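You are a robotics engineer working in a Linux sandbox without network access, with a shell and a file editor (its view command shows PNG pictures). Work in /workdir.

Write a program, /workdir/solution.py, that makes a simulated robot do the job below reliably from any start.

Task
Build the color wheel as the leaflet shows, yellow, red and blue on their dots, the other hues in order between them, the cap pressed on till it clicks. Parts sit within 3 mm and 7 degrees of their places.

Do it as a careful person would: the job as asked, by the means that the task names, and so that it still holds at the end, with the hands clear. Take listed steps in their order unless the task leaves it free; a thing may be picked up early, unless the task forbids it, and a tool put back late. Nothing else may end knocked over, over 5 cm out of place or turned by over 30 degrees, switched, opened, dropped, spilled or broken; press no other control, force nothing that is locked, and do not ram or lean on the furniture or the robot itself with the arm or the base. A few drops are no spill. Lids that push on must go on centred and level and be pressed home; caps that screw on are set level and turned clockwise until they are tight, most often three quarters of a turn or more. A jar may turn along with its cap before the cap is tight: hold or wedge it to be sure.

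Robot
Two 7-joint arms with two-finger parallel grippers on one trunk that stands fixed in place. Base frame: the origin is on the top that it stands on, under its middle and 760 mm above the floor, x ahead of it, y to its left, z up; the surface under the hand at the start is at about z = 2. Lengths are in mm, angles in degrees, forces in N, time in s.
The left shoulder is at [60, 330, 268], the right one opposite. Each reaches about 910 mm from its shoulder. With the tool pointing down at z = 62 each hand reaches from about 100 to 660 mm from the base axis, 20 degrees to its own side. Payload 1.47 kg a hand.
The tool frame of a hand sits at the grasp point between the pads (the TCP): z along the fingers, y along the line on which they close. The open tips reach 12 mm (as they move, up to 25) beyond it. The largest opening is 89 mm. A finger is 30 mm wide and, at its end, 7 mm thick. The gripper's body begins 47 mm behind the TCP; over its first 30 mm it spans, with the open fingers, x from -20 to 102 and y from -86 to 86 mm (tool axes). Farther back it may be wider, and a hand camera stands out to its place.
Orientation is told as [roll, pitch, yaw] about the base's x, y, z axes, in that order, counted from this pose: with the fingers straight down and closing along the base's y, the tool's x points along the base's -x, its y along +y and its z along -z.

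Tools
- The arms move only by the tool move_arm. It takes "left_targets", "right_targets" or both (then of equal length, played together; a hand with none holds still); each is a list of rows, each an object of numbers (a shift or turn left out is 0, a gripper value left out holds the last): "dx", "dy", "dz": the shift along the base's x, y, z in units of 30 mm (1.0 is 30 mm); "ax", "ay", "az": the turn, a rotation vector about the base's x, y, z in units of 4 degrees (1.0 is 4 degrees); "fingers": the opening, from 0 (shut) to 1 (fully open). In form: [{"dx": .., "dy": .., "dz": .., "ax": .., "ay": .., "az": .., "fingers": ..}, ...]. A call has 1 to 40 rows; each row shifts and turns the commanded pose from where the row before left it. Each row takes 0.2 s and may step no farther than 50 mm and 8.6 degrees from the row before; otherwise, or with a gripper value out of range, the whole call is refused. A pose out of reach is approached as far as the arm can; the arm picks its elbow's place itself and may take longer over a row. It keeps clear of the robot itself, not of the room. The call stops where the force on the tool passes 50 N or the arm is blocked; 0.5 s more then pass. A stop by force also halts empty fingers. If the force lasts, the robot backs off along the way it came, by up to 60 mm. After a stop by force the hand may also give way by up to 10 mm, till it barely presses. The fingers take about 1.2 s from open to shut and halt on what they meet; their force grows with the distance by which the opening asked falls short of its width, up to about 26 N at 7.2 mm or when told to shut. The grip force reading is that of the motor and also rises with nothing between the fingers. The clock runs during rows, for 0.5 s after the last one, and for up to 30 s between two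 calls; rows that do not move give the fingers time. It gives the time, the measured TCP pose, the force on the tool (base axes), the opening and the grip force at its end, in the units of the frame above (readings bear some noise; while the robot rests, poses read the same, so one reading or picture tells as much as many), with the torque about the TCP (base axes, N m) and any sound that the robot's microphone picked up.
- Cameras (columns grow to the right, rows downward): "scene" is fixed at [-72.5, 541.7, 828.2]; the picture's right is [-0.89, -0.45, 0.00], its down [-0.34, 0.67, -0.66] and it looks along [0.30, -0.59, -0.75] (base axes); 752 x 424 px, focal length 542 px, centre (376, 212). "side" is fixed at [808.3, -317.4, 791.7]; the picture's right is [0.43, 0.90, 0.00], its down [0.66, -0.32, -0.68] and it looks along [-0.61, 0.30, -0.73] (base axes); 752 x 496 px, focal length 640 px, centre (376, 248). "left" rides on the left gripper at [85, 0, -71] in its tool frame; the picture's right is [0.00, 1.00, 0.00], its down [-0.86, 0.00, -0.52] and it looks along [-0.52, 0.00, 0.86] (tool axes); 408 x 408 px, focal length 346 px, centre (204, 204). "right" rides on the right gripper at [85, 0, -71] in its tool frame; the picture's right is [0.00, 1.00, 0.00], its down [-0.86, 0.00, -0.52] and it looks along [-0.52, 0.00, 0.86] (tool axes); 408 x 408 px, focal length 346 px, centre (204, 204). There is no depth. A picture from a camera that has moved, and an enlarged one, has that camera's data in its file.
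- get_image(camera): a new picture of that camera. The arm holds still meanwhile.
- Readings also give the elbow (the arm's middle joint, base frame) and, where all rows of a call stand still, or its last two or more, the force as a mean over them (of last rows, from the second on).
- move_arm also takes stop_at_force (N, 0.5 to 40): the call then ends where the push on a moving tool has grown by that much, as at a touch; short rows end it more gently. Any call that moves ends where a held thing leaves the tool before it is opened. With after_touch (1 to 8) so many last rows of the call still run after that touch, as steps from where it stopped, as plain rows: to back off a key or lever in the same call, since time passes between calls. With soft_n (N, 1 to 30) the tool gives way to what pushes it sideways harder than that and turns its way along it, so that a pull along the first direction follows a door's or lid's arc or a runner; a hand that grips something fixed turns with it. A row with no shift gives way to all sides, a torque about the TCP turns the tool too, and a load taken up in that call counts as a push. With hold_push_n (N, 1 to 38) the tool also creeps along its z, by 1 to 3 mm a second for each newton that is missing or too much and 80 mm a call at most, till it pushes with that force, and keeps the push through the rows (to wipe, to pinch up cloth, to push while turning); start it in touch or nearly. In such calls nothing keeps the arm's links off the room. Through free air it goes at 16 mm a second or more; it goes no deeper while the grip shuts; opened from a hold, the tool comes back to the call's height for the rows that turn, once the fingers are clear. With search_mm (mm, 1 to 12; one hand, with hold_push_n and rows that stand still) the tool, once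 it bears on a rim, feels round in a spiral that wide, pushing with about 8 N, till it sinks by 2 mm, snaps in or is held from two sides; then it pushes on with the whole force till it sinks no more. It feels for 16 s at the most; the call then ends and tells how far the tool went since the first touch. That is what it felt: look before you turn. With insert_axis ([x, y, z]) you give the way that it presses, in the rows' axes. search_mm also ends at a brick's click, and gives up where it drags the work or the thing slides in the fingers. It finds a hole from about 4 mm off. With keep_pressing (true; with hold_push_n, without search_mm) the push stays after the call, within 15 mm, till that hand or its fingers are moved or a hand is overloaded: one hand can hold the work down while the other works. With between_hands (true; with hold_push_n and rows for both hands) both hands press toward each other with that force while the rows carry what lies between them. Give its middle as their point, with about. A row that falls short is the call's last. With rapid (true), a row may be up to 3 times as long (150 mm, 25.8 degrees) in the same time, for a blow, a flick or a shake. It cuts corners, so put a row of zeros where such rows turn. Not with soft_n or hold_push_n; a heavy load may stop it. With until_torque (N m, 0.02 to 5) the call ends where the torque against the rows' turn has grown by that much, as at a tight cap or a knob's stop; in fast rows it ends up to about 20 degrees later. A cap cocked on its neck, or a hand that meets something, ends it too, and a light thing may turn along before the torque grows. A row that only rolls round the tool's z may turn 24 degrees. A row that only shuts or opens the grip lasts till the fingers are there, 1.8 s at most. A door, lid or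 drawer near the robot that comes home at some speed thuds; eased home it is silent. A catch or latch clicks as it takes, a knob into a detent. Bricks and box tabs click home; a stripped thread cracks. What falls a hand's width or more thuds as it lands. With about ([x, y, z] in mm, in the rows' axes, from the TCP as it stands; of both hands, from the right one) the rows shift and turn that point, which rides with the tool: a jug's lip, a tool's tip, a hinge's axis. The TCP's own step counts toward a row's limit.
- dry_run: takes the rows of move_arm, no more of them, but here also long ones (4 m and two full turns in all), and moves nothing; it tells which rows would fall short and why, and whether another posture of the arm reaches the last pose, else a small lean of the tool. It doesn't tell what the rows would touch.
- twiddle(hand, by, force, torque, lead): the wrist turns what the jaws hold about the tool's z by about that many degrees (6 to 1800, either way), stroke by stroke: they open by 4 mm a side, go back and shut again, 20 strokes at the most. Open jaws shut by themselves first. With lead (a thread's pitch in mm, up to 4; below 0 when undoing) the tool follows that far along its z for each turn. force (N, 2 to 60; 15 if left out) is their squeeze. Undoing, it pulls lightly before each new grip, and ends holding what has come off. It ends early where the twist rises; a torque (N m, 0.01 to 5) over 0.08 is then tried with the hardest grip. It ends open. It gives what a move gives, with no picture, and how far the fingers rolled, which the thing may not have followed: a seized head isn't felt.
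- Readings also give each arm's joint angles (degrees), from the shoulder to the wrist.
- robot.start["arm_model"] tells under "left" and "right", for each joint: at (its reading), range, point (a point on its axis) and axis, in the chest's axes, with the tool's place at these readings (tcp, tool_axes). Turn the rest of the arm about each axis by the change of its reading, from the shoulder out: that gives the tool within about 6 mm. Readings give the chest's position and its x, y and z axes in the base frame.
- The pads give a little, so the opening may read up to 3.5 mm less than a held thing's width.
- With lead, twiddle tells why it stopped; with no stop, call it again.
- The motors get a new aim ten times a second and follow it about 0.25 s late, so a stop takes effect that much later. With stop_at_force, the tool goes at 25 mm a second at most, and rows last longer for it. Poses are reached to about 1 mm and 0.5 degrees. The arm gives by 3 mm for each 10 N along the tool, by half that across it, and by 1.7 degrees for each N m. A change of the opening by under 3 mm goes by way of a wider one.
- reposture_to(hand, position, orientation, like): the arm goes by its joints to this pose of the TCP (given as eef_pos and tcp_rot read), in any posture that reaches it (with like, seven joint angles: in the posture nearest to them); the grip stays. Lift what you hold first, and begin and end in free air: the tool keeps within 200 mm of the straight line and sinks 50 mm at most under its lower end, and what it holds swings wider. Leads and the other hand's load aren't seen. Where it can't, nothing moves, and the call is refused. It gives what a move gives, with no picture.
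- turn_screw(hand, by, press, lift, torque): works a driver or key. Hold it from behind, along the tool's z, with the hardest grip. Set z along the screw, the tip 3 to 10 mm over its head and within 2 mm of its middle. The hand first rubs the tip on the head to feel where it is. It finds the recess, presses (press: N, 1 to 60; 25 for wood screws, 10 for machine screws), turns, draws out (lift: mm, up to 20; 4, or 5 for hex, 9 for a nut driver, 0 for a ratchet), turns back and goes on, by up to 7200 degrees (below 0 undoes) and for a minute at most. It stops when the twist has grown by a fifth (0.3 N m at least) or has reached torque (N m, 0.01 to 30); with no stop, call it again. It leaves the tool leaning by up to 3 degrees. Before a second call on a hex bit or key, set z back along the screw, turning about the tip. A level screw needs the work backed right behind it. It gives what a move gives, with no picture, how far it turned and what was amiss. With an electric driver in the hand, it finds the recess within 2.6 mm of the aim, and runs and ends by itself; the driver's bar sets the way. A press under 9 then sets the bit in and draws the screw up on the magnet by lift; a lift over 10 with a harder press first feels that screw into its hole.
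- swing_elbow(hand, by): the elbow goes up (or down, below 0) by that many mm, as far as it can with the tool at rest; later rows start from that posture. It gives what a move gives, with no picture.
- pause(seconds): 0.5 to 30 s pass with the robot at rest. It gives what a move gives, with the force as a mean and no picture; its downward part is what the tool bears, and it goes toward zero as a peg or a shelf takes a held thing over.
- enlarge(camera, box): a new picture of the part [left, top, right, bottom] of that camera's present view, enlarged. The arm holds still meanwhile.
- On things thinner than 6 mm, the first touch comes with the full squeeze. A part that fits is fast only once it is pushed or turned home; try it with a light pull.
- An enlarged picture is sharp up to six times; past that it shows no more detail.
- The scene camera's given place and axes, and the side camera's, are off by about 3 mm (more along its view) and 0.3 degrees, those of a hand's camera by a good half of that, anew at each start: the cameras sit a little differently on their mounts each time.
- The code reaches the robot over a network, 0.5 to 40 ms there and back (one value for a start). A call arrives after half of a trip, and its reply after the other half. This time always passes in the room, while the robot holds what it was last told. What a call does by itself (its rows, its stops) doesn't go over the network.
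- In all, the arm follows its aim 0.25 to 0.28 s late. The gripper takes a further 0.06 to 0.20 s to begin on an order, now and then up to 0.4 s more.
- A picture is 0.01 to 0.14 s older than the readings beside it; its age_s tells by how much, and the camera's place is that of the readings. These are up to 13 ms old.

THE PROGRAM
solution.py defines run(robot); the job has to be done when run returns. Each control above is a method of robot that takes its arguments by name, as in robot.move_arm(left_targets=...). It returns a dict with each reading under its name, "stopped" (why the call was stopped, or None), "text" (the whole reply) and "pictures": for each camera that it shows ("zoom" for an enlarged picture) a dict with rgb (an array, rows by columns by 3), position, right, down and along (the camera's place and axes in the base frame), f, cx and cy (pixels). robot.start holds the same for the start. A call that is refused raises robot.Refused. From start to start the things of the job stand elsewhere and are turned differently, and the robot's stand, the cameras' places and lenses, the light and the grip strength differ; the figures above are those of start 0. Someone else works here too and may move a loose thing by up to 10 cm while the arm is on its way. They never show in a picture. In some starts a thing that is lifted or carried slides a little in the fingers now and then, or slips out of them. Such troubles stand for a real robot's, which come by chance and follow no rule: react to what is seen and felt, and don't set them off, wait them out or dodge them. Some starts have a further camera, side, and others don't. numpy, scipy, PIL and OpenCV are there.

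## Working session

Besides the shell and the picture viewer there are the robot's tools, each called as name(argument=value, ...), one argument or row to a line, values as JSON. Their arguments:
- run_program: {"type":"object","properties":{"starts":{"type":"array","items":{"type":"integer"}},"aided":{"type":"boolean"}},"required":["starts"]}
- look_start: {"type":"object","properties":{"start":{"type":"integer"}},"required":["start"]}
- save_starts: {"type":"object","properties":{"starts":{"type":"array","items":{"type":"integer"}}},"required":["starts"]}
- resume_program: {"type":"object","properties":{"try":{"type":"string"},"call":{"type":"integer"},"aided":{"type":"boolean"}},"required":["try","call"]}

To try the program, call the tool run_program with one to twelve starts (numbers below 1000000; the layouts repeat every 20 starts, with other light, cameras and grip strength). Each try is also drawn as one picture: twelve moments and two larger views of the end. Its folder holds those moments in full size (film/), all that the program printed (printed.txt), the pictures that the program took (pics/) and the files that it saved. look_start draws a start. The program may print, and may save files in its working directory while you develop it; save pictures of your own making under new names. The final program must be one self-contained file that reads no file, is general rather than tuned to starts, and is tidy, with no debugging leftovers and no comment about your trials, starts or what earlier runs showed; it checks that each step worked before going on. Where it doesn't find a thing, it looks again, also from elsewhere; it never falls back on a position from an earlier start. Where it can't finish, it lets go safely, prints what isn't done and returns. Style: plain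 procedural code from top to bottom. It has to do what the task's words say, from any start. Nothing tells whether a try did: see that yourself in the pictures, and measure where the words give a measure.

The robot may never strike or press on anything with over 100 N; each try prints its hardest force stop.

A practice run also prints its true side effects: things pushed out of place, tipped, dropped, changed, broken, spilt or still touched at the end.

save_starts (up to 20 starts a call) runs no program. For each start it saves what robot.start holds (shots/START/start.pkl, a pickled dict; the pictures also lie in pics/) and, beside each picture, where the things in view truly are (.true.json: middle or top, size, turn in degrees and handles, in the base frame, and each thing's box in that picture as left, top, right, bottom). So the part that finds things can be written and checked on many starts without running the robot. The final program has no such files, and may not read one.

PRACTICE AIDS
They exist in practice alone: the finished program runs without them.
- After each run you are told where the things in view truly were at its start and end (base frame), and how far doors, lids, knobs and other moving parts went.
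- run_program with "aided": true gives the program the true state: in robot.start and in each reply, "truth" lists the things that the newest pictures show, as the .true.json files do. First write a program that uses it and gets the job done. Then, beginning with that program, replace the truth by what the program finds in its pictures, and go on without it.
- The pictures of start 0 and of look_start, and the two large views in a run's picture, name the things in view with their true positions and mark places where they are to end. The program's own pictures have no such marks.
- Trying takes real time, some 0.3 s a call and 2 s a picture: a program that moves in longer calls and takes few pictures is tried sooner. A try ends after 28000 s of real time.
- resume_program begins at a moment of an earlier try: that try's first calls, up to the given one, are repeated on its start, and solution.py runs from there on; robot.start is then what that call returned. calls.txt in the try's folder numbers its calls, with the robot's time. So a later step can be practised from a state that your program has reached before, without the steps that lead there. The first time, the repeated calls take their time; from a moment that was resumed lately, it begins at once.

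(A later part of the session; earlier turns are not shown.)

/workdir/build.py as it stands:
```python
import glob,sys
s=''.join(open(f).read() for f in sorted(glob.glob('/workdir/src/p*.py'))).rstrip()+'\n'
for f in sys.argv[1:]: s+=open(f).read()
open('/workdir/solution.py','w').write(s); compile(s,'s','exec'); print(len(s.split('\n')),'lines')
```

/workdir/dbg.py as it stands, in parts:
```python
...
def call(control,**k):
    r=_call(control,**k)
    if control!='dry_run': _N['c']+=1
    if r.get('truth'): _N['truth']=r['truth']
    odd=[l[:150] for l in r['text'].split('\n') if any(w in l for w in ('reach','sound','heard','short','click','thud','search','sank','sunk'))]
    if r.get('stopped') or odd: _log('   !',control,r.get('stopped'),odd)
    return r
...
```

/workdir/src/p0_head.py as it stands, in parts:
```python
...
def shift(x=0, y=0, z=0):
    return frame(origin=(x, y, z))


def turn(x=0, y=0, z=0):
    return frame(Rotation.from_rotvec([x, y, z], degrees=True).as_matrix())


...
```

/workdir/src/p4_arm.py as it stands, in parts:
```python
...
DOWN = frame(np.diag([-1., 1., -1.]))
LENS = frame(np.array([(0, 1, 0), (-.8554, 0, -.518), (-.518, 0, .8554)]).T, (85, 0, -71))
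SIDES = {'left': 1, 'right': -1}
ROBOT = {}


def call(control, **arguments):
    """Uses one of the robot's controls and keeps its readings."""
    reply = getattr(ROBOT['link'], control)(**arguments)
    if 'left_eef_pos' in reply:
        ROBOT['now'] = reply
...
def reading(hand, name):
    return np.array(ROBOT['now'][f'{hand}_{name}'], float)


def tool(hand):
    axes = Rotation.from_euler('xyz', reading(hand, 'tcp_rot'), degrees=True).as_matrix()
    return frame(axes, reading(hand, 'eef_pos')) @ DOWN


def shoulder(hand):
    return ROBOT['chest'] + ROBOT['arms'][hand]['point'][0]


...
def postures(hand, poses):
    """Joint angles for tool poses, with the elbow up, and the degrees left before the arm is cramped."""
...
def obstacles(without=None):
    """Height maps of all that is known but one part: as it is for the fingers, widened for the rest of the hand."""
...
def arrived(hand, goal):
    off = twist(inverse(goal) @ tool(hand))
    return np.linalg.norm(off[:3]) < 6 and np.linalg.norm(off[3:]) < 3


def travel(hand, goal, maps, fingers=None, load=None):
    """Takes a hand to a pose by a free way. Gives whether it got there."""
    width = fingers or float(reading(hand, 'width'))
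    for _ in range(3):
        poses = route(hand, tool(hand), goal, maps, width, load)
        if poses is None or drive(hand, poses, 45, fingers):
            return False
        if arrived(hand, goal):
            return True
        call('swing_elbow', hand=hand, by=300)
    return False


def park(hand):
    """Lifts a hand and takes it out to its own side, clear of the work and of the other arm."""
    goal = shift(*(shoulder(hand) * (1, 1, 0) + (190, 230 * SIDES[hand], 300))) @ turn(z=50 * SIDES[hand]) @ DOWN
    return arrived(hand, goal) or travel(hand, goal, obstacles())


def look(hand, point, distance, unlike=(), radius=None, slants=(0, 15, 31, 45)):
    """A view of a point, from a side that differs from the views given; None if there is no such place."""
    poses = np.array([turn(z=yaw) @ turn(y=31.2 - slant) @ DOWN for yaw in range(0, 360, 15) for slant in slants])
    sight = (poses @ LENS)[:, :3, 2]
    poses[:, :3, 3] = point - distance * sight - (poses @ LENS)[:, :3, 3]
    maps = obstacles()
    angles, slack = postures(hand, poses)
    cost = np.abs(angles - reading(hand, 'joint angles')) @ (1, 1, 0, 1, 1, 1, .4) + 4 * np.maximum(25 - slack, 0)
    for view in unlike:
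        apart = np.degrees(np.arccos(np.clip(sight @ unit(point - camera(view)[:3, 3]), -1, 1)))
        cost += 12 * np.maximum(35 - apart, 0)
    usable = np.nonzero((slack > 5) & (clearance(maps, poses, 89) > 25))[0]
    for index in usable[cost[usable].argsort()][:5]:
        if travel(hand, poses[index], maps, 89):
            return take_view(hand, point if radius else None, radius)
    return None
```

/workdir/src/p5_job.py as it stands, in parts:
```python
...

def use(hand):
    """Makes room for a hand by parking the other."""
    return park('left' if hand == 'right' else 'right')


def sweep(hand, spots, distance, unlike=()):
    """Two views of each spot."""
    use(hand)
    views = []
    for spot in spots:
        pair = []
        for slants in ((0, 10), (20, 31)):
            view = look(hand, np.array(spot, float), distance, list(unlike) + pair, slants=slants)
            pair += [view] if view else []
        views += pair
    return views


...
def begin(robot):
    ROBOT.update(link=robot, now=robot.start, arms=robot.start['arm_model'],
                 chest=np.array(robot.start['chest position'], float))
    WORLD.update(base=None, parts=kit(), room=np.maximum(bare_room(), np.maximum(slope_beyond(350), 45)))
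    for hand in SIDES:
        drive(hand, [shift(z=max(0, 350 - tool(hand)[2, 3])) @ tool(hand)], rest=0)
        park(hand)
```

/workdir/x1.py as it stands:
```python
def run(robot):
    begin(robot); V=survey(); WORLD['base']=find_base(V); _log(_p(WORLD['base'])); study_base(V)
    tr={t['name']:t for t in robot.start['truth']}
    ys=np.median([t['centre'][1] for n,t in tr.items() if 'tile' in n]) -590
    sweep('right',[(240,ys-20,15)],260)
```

run_program(
  starts=[14,17,19,2],
  aided=true,
)

```text
start 14: the program ran to its end; ended at 164 s after 152 calls; force stops 0; side effects: none; picture: runs/011_start14/film.png
truly, at the start (base frame, mm): color wheel base middle [220.0, -60.0, 34.0], turned 70.0 degrees; yellow tile middle [267.0, 165.0, 23.0], turned -90.0 degrees; amber tile middle [325.0, 110.0, 21.0], turned -98.0 degrees; orange tile middle [209.0, 220.0, 23.0], turned 90.0 degrees; vermilion tile middle [325.0, 275.0, 21.0], turned -80.0 degrees; red tile middle [209.0, 110.0, 23.0], turned -105.0 degrees; magenta tile middle [325.0, 220.0, 21.0], turned -105.0 degrees; violet tile middle [162.0, 280.0, 18.0], turned 104.0 degrees; indigo tile middle [267.0, 220.0, 21.0], turned -98.0 degrees; blue tile middle [325.0, 165.0, 23.0], turned 80.0 degrees; teal tile middle [209.0, 165.0, 21.0], turned -80.0 degrees; green tile middle [267.0, 110.0, 23.0], turned 90.0 degrees; lime tile middle [267.0, 316.0, 17.0], turned 118.0 degrees; yellow center piece middle [262.0, -274.0, 23.0], turned 92.0 degrees; red center piece middle [328.0, -240.0, 20.0], turned -92.0 degrees; blue center piece middle [169.0, -304.0, 21.0], turned 140.0 degrees
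truly, at the end (base frame, mm): color wheel base middle [220.0, -60.0, 34.0], turned 70.0 degrees; yellow tile middle [267.0, 165.0, 23.0], turned -90.0 degrees; amber tile middle [325.0, 110.0, 21.0], turned -98.0 degrees; orange tile middle [209.0, 220.0, 23.0], turned 90.0 degrees; vermilion tile middle [325.0, 275.0, 21.0], turned -80.0 degrees; red tile middle [209.0, 110.0, 23.0], turned -105.0 degrees; magenta tile middle [325.0, 220.0, 21.0], turned -105.0 degrees; violet tile middle [162.0, 280.0, 18.0], turned 104.0 degrees; indigo tile middle [267.0, 220.0, 21.0], turned -98.0 degrees; blue tile middle [325.0, 165.0, 23.0], turned 80.0 degrees; teal tile middle [209.0, 165.0, 21.0], turned -80.0 degrees; green tile middle [267.0, 110.0, 23.0], turned 90.0 degrees; lime tile middle [267.0, 316.0, 17.0], turned 118.0 degrees; yellow center piece middle [262.0, -274.0, 23.0], turned 92.0 degrees; red center piece middle [328.0, -240.0, 20.0], turned -92.0 degrees; blue center piece middle [169.0, -304.0, 21.0], turned 140.0 degrees

start 17: the program ran to its end; ended at 186 s after 151 calls; force stops 5, the hardest at 56 N; side effects: none; picture: runs/011_start17/film.png
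truly, at the start (base frame, mm): color wheel base middle [268.0, -194.0, 35.0], turned -89.0 degrees; yellow tile middle [267.0, 65.0, 23.0], turned -90.0 degrees; amber tile middle [363.0, -31.0, 18.0], turned -107.0 degrees; orange tile middle [209.0, 120.0, 23.0], turned 90.0 degrees; vermilion tile middle [331.0, 192.0, 21.0], turned -96.0 degrees; red tile middle [185.0, -35.0, 17.0], turned -81.0 degrees; magenta tile middle [342.0, 125.0, 21.0], turned 96.0 degrees; violet tile middle [162.0, 182.0, 18.0], turned 75.0 degrees; indigo tile middle [267.0, 120.0, 21.0], turned -98.0 degrees; blue tile middle [325.0, 65.0, 23.0], turned 80.0 degrees; teal tile middle [208.0, 23.0, 21.0], turned -9.0 degrees; green tile middle [290.0, -28.0, 20.0], turned 33.0 degrees; lime tile middle [267.0, 175.0, 21.0], turned 80.0 degrees; yellow center piece middle [268.0, -346.0, 20.0], turned -88.0 degrees; red center piece middle [316.0, -435.0, 23.0], turned 179.0 degrees; blue center piece middle [207.0, -413.0, 23.0], turned -90.0 degrees
truly, at the end (base frame, mm): color wheel base middle [268.0, -194.0, 35.0], turned -89.0 degrees; yellow tile middle [267.0, 65.0, 23.0], turned -90.0 degrees; amber tile middle [363.0, -31.0, 18.0], turned -107.0 degrees; orange tile middle [209.0, 120.0, 23.0], turned 90.0 degrees; vermilion tile middle [331.0, 192.0, 21.0], turned -96.0 degrees; red tile middle [185.0, -35.0, 17.0], turned -81.0 degrees; magenta tile middle [342.0, 125.0, 21.0], turned 96.0 degrees; violet tile middle [162.0, 182.0, 18.0], turned 75.0 degrees; indigo tile middle [267.0, 120.0, 21.0], turned -98.0 degrees; blue tile middle [325.0, 65.0, 23.0], turned 80.0 degrees; teal tile middle [208.0, 23.0, 21.0], turned -9.0 degrees; green tile middle [290.0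, -28.0, 20.0], turned 33.0 degrees; lime tile middle [267.0, 175.0, 21.0], turned 80.0 degrees; yellow center piece middle [268.0, -346.0, 20.0], turned -88.0 degrees; red center piece middle [316.0, -435.0, 23.0], turned 179.0 degrees; blue center piece middle [207.0, -413.0, 23.0], turned -90.0 degrees

start 19: the program ran to its end; ended at 169 s after 110 calls; force stops 4, the hardest at 57 N; side effects: none; picture: runs/011_start19/film.png
truly, at the start (base frame, mm): color wheel base middle [234.0, -73.0, 34.0], turned 87.0 degrees; yellow tile middle [267.0, 165.0, 23.0], turned -90.0 degrees; amber tile middle [328.0, 94.0, 21.0], turned 87.0 degrees; orange tile middle [165.0, 211.0, 18.0], turned -112.0 degrees; vermilion tile middle [325.0, 275.0, 21.0], turned -80.0 degrees; red tile middle [204.0, 90.0, 23.0], turned 0.0 degrees; magenta tile middle [325.0, 220.0, 21.0], turned -105.0 degrees; violet tile middle [206.0, 293.0, 23.0], turned 26.0 degrees; indigo tile middle [267.0, 220.0, 21.0], turned -98.0 degrees; blue tile middle [325.0, 165.0, 23.0], turned 80.0 degrees; teal tile middle [217.0, 143.0, 21.0], turned 175.0 degrees; green tile middle [267.0, 110.0, 23.0], turned 90.0 degrees; lime tile middle [267.0, 275.0, 21.0], turned 80.0 degrees; yellow center piece middle [268.0, -309.0, 23.0], turned -90.0 degrees; red center piece middle [326.0, -309.0, 23.0], turned -90.0 degrees; blue center piece middle [210.0, -309.0, 23.0], turned -90.0 degrees
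truly, at the end (base frame, mm): color wheel base middle [234.0, -73.0, 34.0], turned 87.0 degrees; yellow tile middle [267.0, 165.0, 23.0], turned -90.0 degrees; amber tile middle [328.0, 94.0, 21.0], turned 87.0 degrees; orange tile middle [165.0, 211.0, 18.0], turned -112.0 degrees; vermilion tile middle [325.0, 275.0, 21.0], turned -80.0 degrees; red tile middle [204.0, 90.0, 23.0], turned 0.0 degrees; magenta tile middle [325.0, 220.0, 21.0], turned -105.0 degrees; violet tile middle [206.0, 293.0, 23.0], turned 26.0 degrees; indigo tile middle [267.0, 220.0, 21.0], turned -98.0 degrees; blue tile middle [325.0, 165.0, 23.0], turned 80.0 degrees; teal tile middle [217.0, 143.0, 21.0], turned 175.0 degrees; green tile middle [267.0, 110.0, 23.0], turned 90.0 degrees; lime tile middle [267.0, 275.0, 21.0], turned 80.0 degrees; yellow center piece middle [268.0, -309.0, 23.0], turned -90.0 degrees; red center piece middle [326.0, -309.0, 23.0], turned -90.0 degrees; blue center piece middle [210.0, -309.0, 23.0], turned -90.0 degrees

start 2: the program ran to its end; ended at 131 s after 97 calls; force stops 1, the hardest at 54 N; side effects: none; picture: runs/011_start2/film.png
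truly, at the start (base frame, mm): color wheel base middle [225.0, 35.0, 34.0], turned 179.0 degrees; yellow tile middle [267.0, 265.0, 23.0], turned -90.0 degrees; amber tile middle [356.0, 171.0, 18.0], turned 0.0 degrees; orange tile middle [209.0, 320.0, 23.0], turned 90.0 degrees; vermilion tile middle [325.0, 375.0, 21.0], turned -80.0 degrees; red tile middle [209.0, 210.0, 23.0], turned -105.0 degrees; magenta tile middle [325.0, 320.0, 21.0], turned -105.0 degrees; violet tile middle [209.0, 375.0, 23.0], turned -90.0 degrees; indigo tile middle [267.0, 320.0, 21.0], turned -98.0 degrees; blue tile middle [325.0, 265.0, 23.0], turned 80.0 degrees; teal tile middle [209.0, 265.0, 21.0], turned -80.0 degrees; green tile middle [267.0, 210.0, 23.0], turned 90.0 degrees; lime tile middle [267.0, 375.0, 21.0], turned 80.0 degrees; yellow center piece middle [266.0, -147.0, 21.0], turned -91.0 degrees; red center piece middle [315.0, -255.0, 23.0], turned 8.0 degrees; blue center piece middle [181.0, -161.0, 23.0], turned 57.0 degrees
truly, at the end (base frame, mm): color wheel base middle [225.0, 35.0, 34.0], turned 179.0 degrees; yellow tile middle [267.0, 265.0, 23.0], turned -90.0 degrees; amber tile middle [356.0, 171.0, 18.0], turned 0.0 degrees; orange tile middle [209.0, 320.0, 23.0], turned 90.0 degrees; vermilion tile middle [325.0, 375.0, 21.0], turned -80.0 degrees; red tile middle [209.0, 210.0, 23.0], turned -105.0 degrees; magenta tile middle [325.0, 320.0, 21.0], turned -105.0 degrees; violet tile middle [209.0, 375.0, 23.0], turned -90.0 degrees; indigo tile middle [267.0, 320.0, 21.0], turned -98.0 degrees; blue tile middle [325.0, 265.0, 23.0], turned 80.0 degrees; teal tile middle [209.0, 265.0, 21.0], turned -80.0 degrees; green tile middle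 [267.0, 210.0, 23.0], turned 90.0 degrees; lime tile middle [267.0, 375.0, 21.0], turned 80.0 degrees; yellow center piece middle [266.0, -147.0, 21.0], turned -91.0 degrees; red center piece middle [315.0, -255.0, 23.0], turned 8.0 degrees; blue center piece middle [181.0, -161.0, 23.0], turned 57.0 degrees
```

```bash
cd /workdir; grep -v "^\[[0-9 ]*\] look" runs/011_start2/log.txt | cut -c1-260; echo; grep -v "^\[[0-9 ]*\] look" runs/011_start19/log.txt | cut -c1-260 | head -20;  echo; grep -v "^\[[0-9 ]*\] look" runs/011_start14/log.txt | cut -c1-260 | head -8
```

```text
[1 1] travel left False to [250.  560.1 300. ] y-130.0 t180.0 at [412.7 415.2 349.3] y180.0 t180.0 q [-61. -29.  36. 118.  16.  86. 150.] want [-50. -36.   0. 137.  -0.  79. 180.] 
[2 2] travel right False to [ 250.  -559.9  300. ] y130.0 t180.0 at [526.   -8.1 350.3] y180.0 t180.0 q [  18.   20.   23.   72.   -8.   89. -141.] want [-50. -36.   0. 137.  -0.  79. 180.] 
[2 2] travel left False to [250.  560.1 300. ] y-130.0 t180.0 at [412.8 415.  349.3] y180.0 t180.0 q [-61. -29.  36. 118.  16.  86. 150.] want [-50. -36.   0. 137.  -0.  79. 180.] 
[14 32] travel right False to [ 250.  -559.9  300. ] y130.0 t180.0 at [143.8 -99.5 274.2] y-164.9 t179.5 q [  30.  -55.   27.  146.   22.   86. -151.] want [-50. -36.   0. 137.  -0.  79. 180.] 
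[26 55] [225.9  36.2   0.5] y-91.1 t1.5
[26 55] travel right False to [ 250.  -559.9  300. ] y130.0 t180.0 at [143.8 -99.5 274.1] y-164.9 t179.4 q [  30.  -55.   27.  146.   22.   86. -151.] want [-50. -36.   0. 137.  -0.  79. 180.] 
[32 68] travel left False to [250.  560.1 300. ] y-130.0 t180.0 at [248.1  22.2 137.8] y-30.2 t179.8 q [ 30. -15.  29. 147.  10.  47.  21.] want [-50. -36.   0. 137.  -0.  79. 180.] 
[33 70]    ! move_arm None ['right hand out of reach, approached as far as the arm can: row 4 (row 4: the arm would meet the other arm; short by 26.0 mm and 5.0 degrees)']
[34 71]    ! swing_elbow None ['right hand out of reach, approached as far as the arm can: row 1']
[35 72]    ! move_arm None ['right hand out of reach, approached as far as the arm can: row 1 (row 1: the arm would meet the other arm; short by 26.0 mm and 5.0 degrees)']
[36 73]    ! swing_elbow None ['right hand out of reach, approached as far as the arm can: row 1']
[37 74]    ! move_arm None ['right hand out of reach, approached as far as the arm can: row 1 (row 1: the arm would meet the other arm; short by 27.0 mm and 5.0 degrees)']
[38 75]    ! swing_elbow None ['right hand out of reach, approached as far as the arm can: row 1']
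[38 75] travel right False to [241.   31.8 138.4] y165.0 t158.8 at [173.4 -44.1 224.5] y-173.9 t170.7 q [  44.  -30.   16.  144.   17.   71. -135.] want [  54.    0.    0.  132.   24.   57. -126.] 
[39 75]    ! move_arm None ['right hand out of reach, approached as far as the arm can: row 1 (row 1: the arm would meet the other arm; short by 27.0 mm and 8.0 degrees)']
[40 76]    ! swing_elbow None ['right hand out of reach, approached as far as the arm can: row 1']
[41 77]    ! move_arm None ['right hand out of reach, approached as far as the arm can: row 1 (row 1: the arm would meet the other arm; short by 27.0 mm and 8.0 degrees)']
[42 78]    ! swing_elbow None ['right hand out of reach, approached as far as the arm can: row 1']
[43 79]    ! move_arm None ['right hand out of reach, approached as far as the arm can: row 1 (row 1: the arm would meet the other arm; short by 26.0 mm and 8.0 degrees)']
[44 80]    ! swing_elbow None ['right hand out of reach, approached as far as the arm can: row 1']
[44 80] travel right False to [256.5  18.1 133.8] y150.0 t148.8 at [173.4 -44.  224.5] y-173.9 t170.7 q [  44.  -30.   16.  144.   17.   71. -135.] want [  46.    1.    0.  135.   36.   58. -127.] 
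[45 80]    ! move_arm None ['right hand out of reach, approached as far as the arm can: row 1 (row 1: the arm would meet the other arm; short by 12.0 mm and 5.0 degrees)']
[46 81]    ! swing_elbow None ['right hand out of reach, approached as far as the arm can: row 1']
[47 82]    ! move_arm None ['right hand out of reach, approached as far as the arm can: row 1 (row 1: the arm would meet the other arm; short by 13.0 mm and 5.0 degrees)']
[48 83]    ! swing_elbow None ['right hand out of reach, approached as far as the arm can: row 1']
[49 84]    ! move_arm None ['right hand out of reach, approached as far as the arm can: row 1 (row 1: the arm would meet the other arm; short by 13.0 mm and 5.0 degrees)']
[50 84]    ! swing_elbow None ['right hand out of reach, approached as far as the arm can: row 1']
[50 84] travel right False to [250.8  10.6 133.8] y135.0 t148.8 at [173.3 -43.9 223.9] y-174.0 t170.8 q [  44.  -30.   16.  144.   17.   70. -135.] want [  47.   -6.    0.  144.   43.   50. -119.] 
[51 85]    ! move_arm None ['right hand out of reach, approached as far as the arm can: row 1 (row 1: the arm would meet the other arm; short by 25.0 mm and 7.0 degrees)']
[52 86]    ! swing_elbow None ['right hand out of reach, approached as far as the arm can: row 1']
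[53 87]    ! move_arm None ['right hand out of reach, approached as far as the arm can: row 1 (row 1: the arm would meet the other arm; short by 26.0 mm and 7.0 degrees)']
[54 88]    ! swing_elbow None ['right hand out of reach, approached as far as the arm can: row 1']
[55 88]    ! move_arm None ['right hand out of reach, approached as far as the arm can: row 1 (row 1: the arm would meet the other arm; short by 26.0 mm and 7.0 degrees)']
[56 89]    ! swing_elbow None ['right hand out of reach, approached as far as the arm can: row 1']
[56 89] travel right False to [239.4  27.9 138.4] y150.0 t158.8 at [173.3 -43.9 223.9] y-174.0 t170.8 q [  44.  -30.   16.  144.   17.   70. -135.] want [  54.   -4.    0.  138.   27.   51. -115.] 
[57 90]    ! move_arm None ['right hand out of reach, approached as far as the arm can: row 1 (row 1: the arm would meet the other arm; short by 13.0 mm and 5.0 degrees)']
[58 91]    ! swing_elbow None ['right hand out of reach, approached as far as the arm can: row 1']
[59 92]    ! move_arm None ['right hand out of reach, approached as far as the arm can: row 1 (row 1: the arm would meet the other arm; short by 13.0 mm and 5.0 degrees)']
[60 92]    ! swing_elbow None ['right hand out of reach, approached as far as the arm can: row 1']
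[61 93]    ! move_arm None ['right hand out of reach, approached as far as the arm can: row 1 (row 1: the arm would meet the other arm; short by 12.0 mm and 5.0 degrees)']
[62 94]    ! swing_elbow None ['right hand out of reach, approached as far as the arm can: row 1']
[62 94] travel right False to [236.8  24.6 138.4] y135.0 t158.8 at [173.3 -43.9 223.9] y-174.0 t170.8 q [  44.  -30.   16.  144.   17.   70. -135.] want [  55.   -8.    0.  144.   30.   45. -102.] 
[62 94] travel right False to [270.8   9.8 126.9] y-30.0 t166.2 at [173.3 -43.9 223.9] y-174.0 t170.8 q [  44.  -30.   16.  144.   17.   70. -135.] want [ 52.  -3.   0. 139.  19.  48.  69.] 
[62 94] travel right False to [276.1  22.4 126.9] y-15.0 t166.2 at [173.3 -43.9 223.9] y-174.0 t170.8 q [  44.  -30.   16.  144.   17.   70. -135.] want [ 53.   1.   0. 133.  16.  52.  57.] 
[62 94] travel right False to [274.6 -13.2 116.2] y-45.0 t156.2 at [173.3 -43.9 223.9] y-174.0 t170.8 q [  44.  -30.   16.  144.   17.   70. -135.] want [ 45.  -5.   0. 145.  34.  46.  65.] 
[62 94] travel right False to [262.5  -1.1 126.9] y-45.0 t166.2 at [173.3 -43.9 223.9] y-174.0 t170.8 q [  44.  -30.   16.  144.   17.   70. -135.] want [ 53.  -8.   0. 145.  20.  43.  83.] 
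[62 94] travel right False to [277.9  36.  126.9] y-0.0 t166.2 at [173.3 -43.9 223.9] y-174.0 t170.8 q [  44.  -30.   16.  144.   17.   70. -135.] want [ 54.   5.   0. 127.  13.  56.  46.] 
[63 96]    ! move_arm None ['right hand out of reach, approached as far as the arm can: row 1 (row 1: the arm would meet the other arm; short by 27.0 mm and 4.0 degrees)']
[64 97]    ! swing_elbow None ['right hand out of reach, approached as far as the arm can: row 1']
[65 98]    ! move_arm None ['right hand out of reach, approached as far as the arm can: row 1 (row 1: the arm would meet the other arm; short by 26.0 mm and 4.0 degrees)']
[66 99]    ! swing_elbow None ['right hand out of reach, approached as far as the arm can: row 1']
[67 100]    ! move_arm None ['right hand out of reach, approached as far as the arm can: row 1 (row 1: the arm would meet the other arm; short by 28.0 mm and 4.0 degrees)']
[68 100]    ! swing_elbow None ['right hand out of reach, approached as far as the arm can: row 1']
[68 100] travel right False to [231.3  34.4 139.3] y165.0 t163.8 at [173.3 -43.9 223.8] y-174.0 t170.8 q [  44.  -30.   16.  144.   17.   70. -135.] want [  58.   -2.    0.  135.   19.   54. -120.] 
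[69 101]    ! move_arm None ['right hand out of reach, approached as far as the arm can: row 1 (row 1: the arm would meet the other arm; short by 26.0 mm and 2.0 degrees)']
[70 102]    ! swing_elbow None ['right hand out of reach, approached as far as the arm can: row 1']
[71 103]    ! move_arm None ['right hand out of reach, approached as far as the arm can: row 1 (row 1: the arm would meet the other arm; short by 26.0 mm and 2.0 degrees)']
[72 104]    ! swing_elbow None ['right hand out of reach, approached as far as the arm can: row 1']
[73 104]    ! move_arm None ['right hand out of reach, approached as far as the arm can: row 1 (row 1: the arm would meet the other arm; short by 28.0 mm and 2.0 degrees)']
[74 105]    ! swing_elbow None ['right hand out of reach, approached as far as the arm can: row 1']
[74 105] travel right False to [231.5  36.  139.3] y180.0 t163.8 at [173.3 -43.9 223.8] y-174.0 t170.8 q [  44.  -30.   16.  144.   17.   70. -135.] want [  58.    1.    0.  131.   16.   58. -132.] 
[75 106]    ! move_arm None ['right hand out of reach, approached as far as the arm can: row 1 (row 1: the arm would meet the other arm; short by 25.0 mm and 7.0 degrees)']
[76 107]    ! swing_elbow None ['right hand out of reach, approached as far as the arm can: row 1']
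[77 108]    ! move_arm None ['right hand out of reach, approached as far as the arm can: row 1 (row 1: the arm would meet the other arm; short by 26.0 mm and 7.0 degrees)']
[78 108]    ! swing_elbow None ['right hand out of reach, approached as far as the arm can: row 1']
[79 109]    ! move_arm None ['right hand out of reach, approached as far as the arm can: row 1 (row 1: the arm would meet the other arm; short by 25.0 mm and 7.0 degrees)']
[80 110]    ! swing_elbow None ['right hand out of reach, approached as far as the arm can: row 1']
[80 110] travel right False to [230.7  33.  139.3] y150.0 t163.8 at [173.3 -43.9 223.8] y-174.0 t170.8 q [  44.  -30.   16.  144.   17.   70. -135.] want [  58.   -5.    0.  139.   22.   49. -107.] 
[81 111]    ! move_arm None ['right hand out of reach, approached as far as the arm can: row 1 (row 1: the arm would meet the other arm; short by 13.0 mm and 5.0 degrees)']
[82 112]    ! swing_elbow None ['right hand out of reach, approached as far as the arm can: row 1']
[83 112]    ! move_arm None ['right hand out of reach, approached as far as the arm can: row 1 (row 1: the arm would meet the other arm; short by 14.0 mm and 5.0 degrees)']
[84 113]    ! swing_elbow None ['right hand out of reach, approached as far as the arm can: row 1']
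[85 114]    ! move_arm None ['right hand out of reach, approached as far as the arm can: row 1 (row 1: the arm would meet the other arm; short by 12.0 mm and 5.0 degrees)']
[86 115]    ! swing_elbow None ['right hand out of reach, approached as far as the arm can: row 1']
[86 115] travel right False to [229.7  31.7 139.3] y135.0 t163.8 at [173.3 -43.9 223.8] y-174.0 t170.8 q [  44.  -30.   16.  144.   17.   70. -135.] want [ 58.  -8.   0. 143.  23.  43. -93.] 
[87 116]    ! move_arm None ['right hand out of reach, approached as far as the arm can: row 1 (row 1: the arm would meet the other arm; short by 30.0 mm and 3.0 degrees)']
[88 117]    ! swing_elbow None ['right hand out of reach, approached as far as the arm can: row 1']
[89 117]    ! move_arm None ['right hand out of reach, approached as far as the arm can: row 1 (row 1: the arm would meet the other arm; short by 29.0 mm and 3.0 degrees)']
[90 118]    ! swing_elbow None ['right hand out of reach, approached as far as the arm can: row 1']
[91 119]    ! move_arm None ['right hand out of reach, approached as far as the arm can: row 1 (row 1: the arm would meet the other arm; short by 31.0 mm and 3.0 degrees)']
[92 120]    ! swing_elbow None ['right hand out of reach, approached as far as the arm can: row 1']
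[92 120] travel right False to [200.3  29.3 136.6] y-165.0 t179.8 at [173.3 -43.9 223.8] y-174.0 t170.8 q [  44.  -30.   16.  144.   17.   70. -135.] want [  69.   -8.    0.  142.    0.   46. -127.] 
[92 120] calibrate [226.9  35.9   1. ] y-91.2 t1.3 share 0.91 L [ 0.3  1.3  1.5 -0.1 -0.   0.1] R [ 0.4  0.5  0.8 -0.  -0.1  0.2] 
[92 120] travel left False to [250.  560.1 300. ] y-130.0 t180.0 at [248.1  22.4 137.5] y-30.2 t179.3 q [ 30. -16.  29. 148.  10.  46.  20.] want [-50. -36.   0. 137.  -0.  79. 180.] 
[93 122]    ! move_arm stopped in row 5 (left hand): the force on the tool passed its limit at 54 N (the readings are from after the stop) (hand on the other arm); the commanded pose is now the measured one []
[93 122] travel right False to [ 244.2 -324.8  174.1] y120.0 t158.8 at [ 207.5 -101.3  217.9] y174.0 t168.7 q [  39.  -37.    8.  150.   16.   72. -134.] want [ -17.  -46.    0.  162.   15.   80. -141.] 

[1 1] travel left False to [249.9 559.9 300. ] y-130.0 t180.0 at [396.6 237.6 349.3] y180.0 t179.9 q [  36.  -26.  -16.  121.   -7.   84. -158.] want [-50. -36.   0. 137.   0.  79. 180.] 
[2 3] travel right False to [ 249.9 -560.1  300. ] y130.0 t180.0 at [ 363.8 -142.   350.1] y-180.0 t179.9 q [  63.  -26.  -24.  120.  -10.   85. -138.] want [-50. -36.   0. 137.   0.  79. 180.] 
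[2 3] travel left False to [249.9 559.9 300. ] y-130.0 t180.0 at [396.6 237.7 348.9] y180.0 t180.0 q [  36.  -26.  -16.  121.   -7.   84. -158.] want [-50. -36.   0. 137.   0.  79. 180.] 
[14 38] travel right False to [ 249.9 -560.1  300. ] y130.0 t180.0 at [ 337.9 -151.3  273.3] y-44.8 t179.6 q [  2. -32.  25. 136.  13.  74.  65.] want [-50. -36.   0. 137.   0.  79. 180.] 
[26 62] [233.8 -73.9   0.4] y177.0 t1.2
[26 62] travel right False to [ 249.9 -560.1  300. ] y130.0 t180.0 at [ 337.9 -151.2  273.3] y-44.7 t179.6 q [  2. -32.  25. 136.  13.  74.  65.] want [-50. -36.   0. 137.   0.  79. 180.] 
[31 74]    ! move_arm None ['left hand out of reach, approached as far as the arm can: row 4 (row 4: the arm would meet the other arm; short by 3.0 mm and 4.0 degrees)']
[32 75]    ! swing_elbow None ['left hand out of reach, approached as far as the arm can: row 1']
[33 75]    ! move_arm None ['left hand out of reach, approached as far as the arm can: row 1 (row 1: the arm would meet the other arm; short by 3.0 mm and 4.0 degrees)']
[34 76]    ! swing_elbow None ['left hand out of reach, approached as far as the arm can: row 1']
[35 77]    ! move_arm None ['left hand out of reach, approached as far as the arm can: row 1 (row 1: the arm would meet the other arm; short by 3.0 mm and 4.0 degrees)']
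[36 78]    ! swing_elbow None ['left hand out of reach, approached as far as the arm can: row 1']
[36 78] travel left False to [251.7 -92.3 136.5] y-45.0 t179.8 at [275.7 -68.4 129.6] y-1.5 t170.4 q [ 49.   7.   9. 126.  10.  52.  50.] want [ 66.   6.   0. 126.  -0.  48.  21.] 
[37 79]    ! move_arm None ['left hand out of reach, approached as far as the arm can: row 1 (row 1: the arm would meet the other arm; short by 3.0 mm and 4.0 degrees)']
[38 79]    ! swing_elbow None ['left hand out of reach, approached as far as the arm can: row 1']
[39 80]    ! move_arm None ['left hand out of reach, approached as far as the arm can: row 1 (row 1: the arm would meet the other arm; short by 3.0 mm and 4.0 degrees)']
[40 81]    ! swing_elbow None ['left hand out of reach, approached as far as the arm can: row 1']
[41 82]    ! move_arm None ['left hand out of reach, approached as far as the arm can: row 1 (row 1: the arm would meet the other arm; short by 3.0 mm and 4.0 degrees)']
[42 82]    ! swing_elbow None ['left hand out of reach, approached as far as the arm can: row 1']
[42 82] travel left False to [246.3 -96.5 136.5] y-60.0 t179.8 at [275.7 -68.4 129.6] y-1.5 t170.4 q [ 49.   7.   9. 126.  10.  52.  50.] want [ 66.   6.   0. 126.  -0.  48.   6.] 

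[1 1] travel left False to [250.  559.9 300. ] y-130.0 t180.0 at [402.6 228.3 350.1] y179.9 t179.9 q [  37.  -25.  -16.  120.   -7.   84. -157.] want [-50. -36.   0. 137.  -0.  79. 180.] 
[2 3] travel right False to [ 250.  -560.1  300. ] y130.0 t180.0 at [ 376.1 -107.   349.2] y180.0 t180.0 q [  48.  -18.  -11.  115.   -3.   83. -142.] want [-50. -36.   0. 137.   0.  79. 180.] 
[2 3] travel left False to [250.  559.9 300. ] y-130.0 t180.0 at [402.7 228.2 349.9] y180.0 t180.0 q [  37.  -24.  -16.  120.   -7.   84. -157.] want [-50. -36.   0. 137.  -0.  79. 180.] 
[14 27] travel right False to [ 250.  -560.1  300. ] y130.0 t180.0 at [143.3 -97.9 273.2] y-165.3 t179.9 q [  56.  -48.   10.  148.    8.   80. -133.] want [-50. -36.   0. 137.   0.  79. 180.] 
[26 51] [221.6 -59.4   1.4] y159.5 t0.2
[26 51] travel right False to [ 250.  -560.1  300. ] y130.0 t180.0 at [143.3 -97.8 273.3] y-165.4 t179.9 q [  56.  -48.   10.  148.    8.   80. -133.] want [-50. -36.   0. 137.   0.  79. 180.] 
[31 66] travel left True to [239.9 -77.8 137.5] y-45.0 t179.8 at [240.4 -77.7 137.7] y-44.8 t179.8 q [-15.  19.  84. 129. -25.  52.  40.] want [ 66.   2.   0. 130.  -0.  47.  21.] 
[32 66] travel left False to [250.  559.9 300. ] y-130.0 t180.0 at [240.4 -77.7 137.7] y-44.8 t179.8 q [-15.  19.  84. 129. -25.  52.  40.] want [-50. -36.   0. 137.  -0.  79. 180.] 
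```

```bash
cd /workdir; python - <<'E'
s=open('src/p4_arm.py').read()
a=s.index('def park(hand)'); b=s.index('def look(')
s=s[:a]+'''def park(hand):
    """Lifts a hand and takes it out to its own side, clear of the work and of the other arm."""
    spot = shoulder(hand) * (1, 1, 0) + (190, 230 * SIDES[hand], 300)
    if np.linalg.norm(tool(hand)[:3, 3] - spot) < 20:
        return True
    poses = np.array([shift(*spot) @ turn(z=yaw) @ DOWN for yaw in range(0, 360, 20)])
    roll = postures(hand, poses)[0][:, 6]
    order = np.abs(roll - np.clip(reading(hand, 'joint angles')[6], -100, 100)).argsort()
    return any(travel(hand, pose, obstacles()) for pose in poses[order[:3]])


def make_room(hand):
    if not park('left' if hand == 'right' else 'right'):
        raise Stuck('the other arm could not be moved out of the way')


'''+s[b:]
s=s.replace('''ROBOT = {}

''','''ROBOT = {}


class Stuck(Exception):
    """The job cannot go on."""

''')
s=s.replace('''    poses[:, :3, 3] = point - distance * sight - (poses @ LENS)[:, :3, 3]
''','''    poses[:, :3, 3] = point - distance * sight - (poses @ LENS)[:, :3, 3]
    make_room(hand)
''')
s=s.replace('''        if arrived(hand, goal):
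            return True
        call('swing_elbow', hand=hand, by=300)
''','''        if arrived(hand, goal):
            return True
        call('swing_elbow', hand=hand, by=300)
''').replace("for _ in range(3):\n        poses = route","for _ in range(2):\n        poses = route")
open('src/p4_arm.py','w').write(s)
s=open('src/p5_job.py').read()
a=s.index('def use(hand)'); b=s.index('def sweep(')
s=s[:a]+s[b:]
s=s.replace('    use(hand)\n    views = []','    views = []').replace('        use(hand)\n','').replace('''rest=0)
        park(hand)''','''rest=0)''')
open('src/p5_job.py','w').write(s)
E
cat > lg.sh <<'E'
# lg.sh runprefix [n] : odd lines of each log
for d in runs/$1*; do echo "== $d $(tail -1 $d/calls.txt | cut -c1-20) $(tail -2 $d/printed.txt | cut -c1-200)"; grep -v "^\[[0-9 ]*\] look" $d/log.txt | cut -c1-${3:-200} | head -${2:-5}; done
E
python build.py dbg.py x1.py
```

```text
870 lines
```

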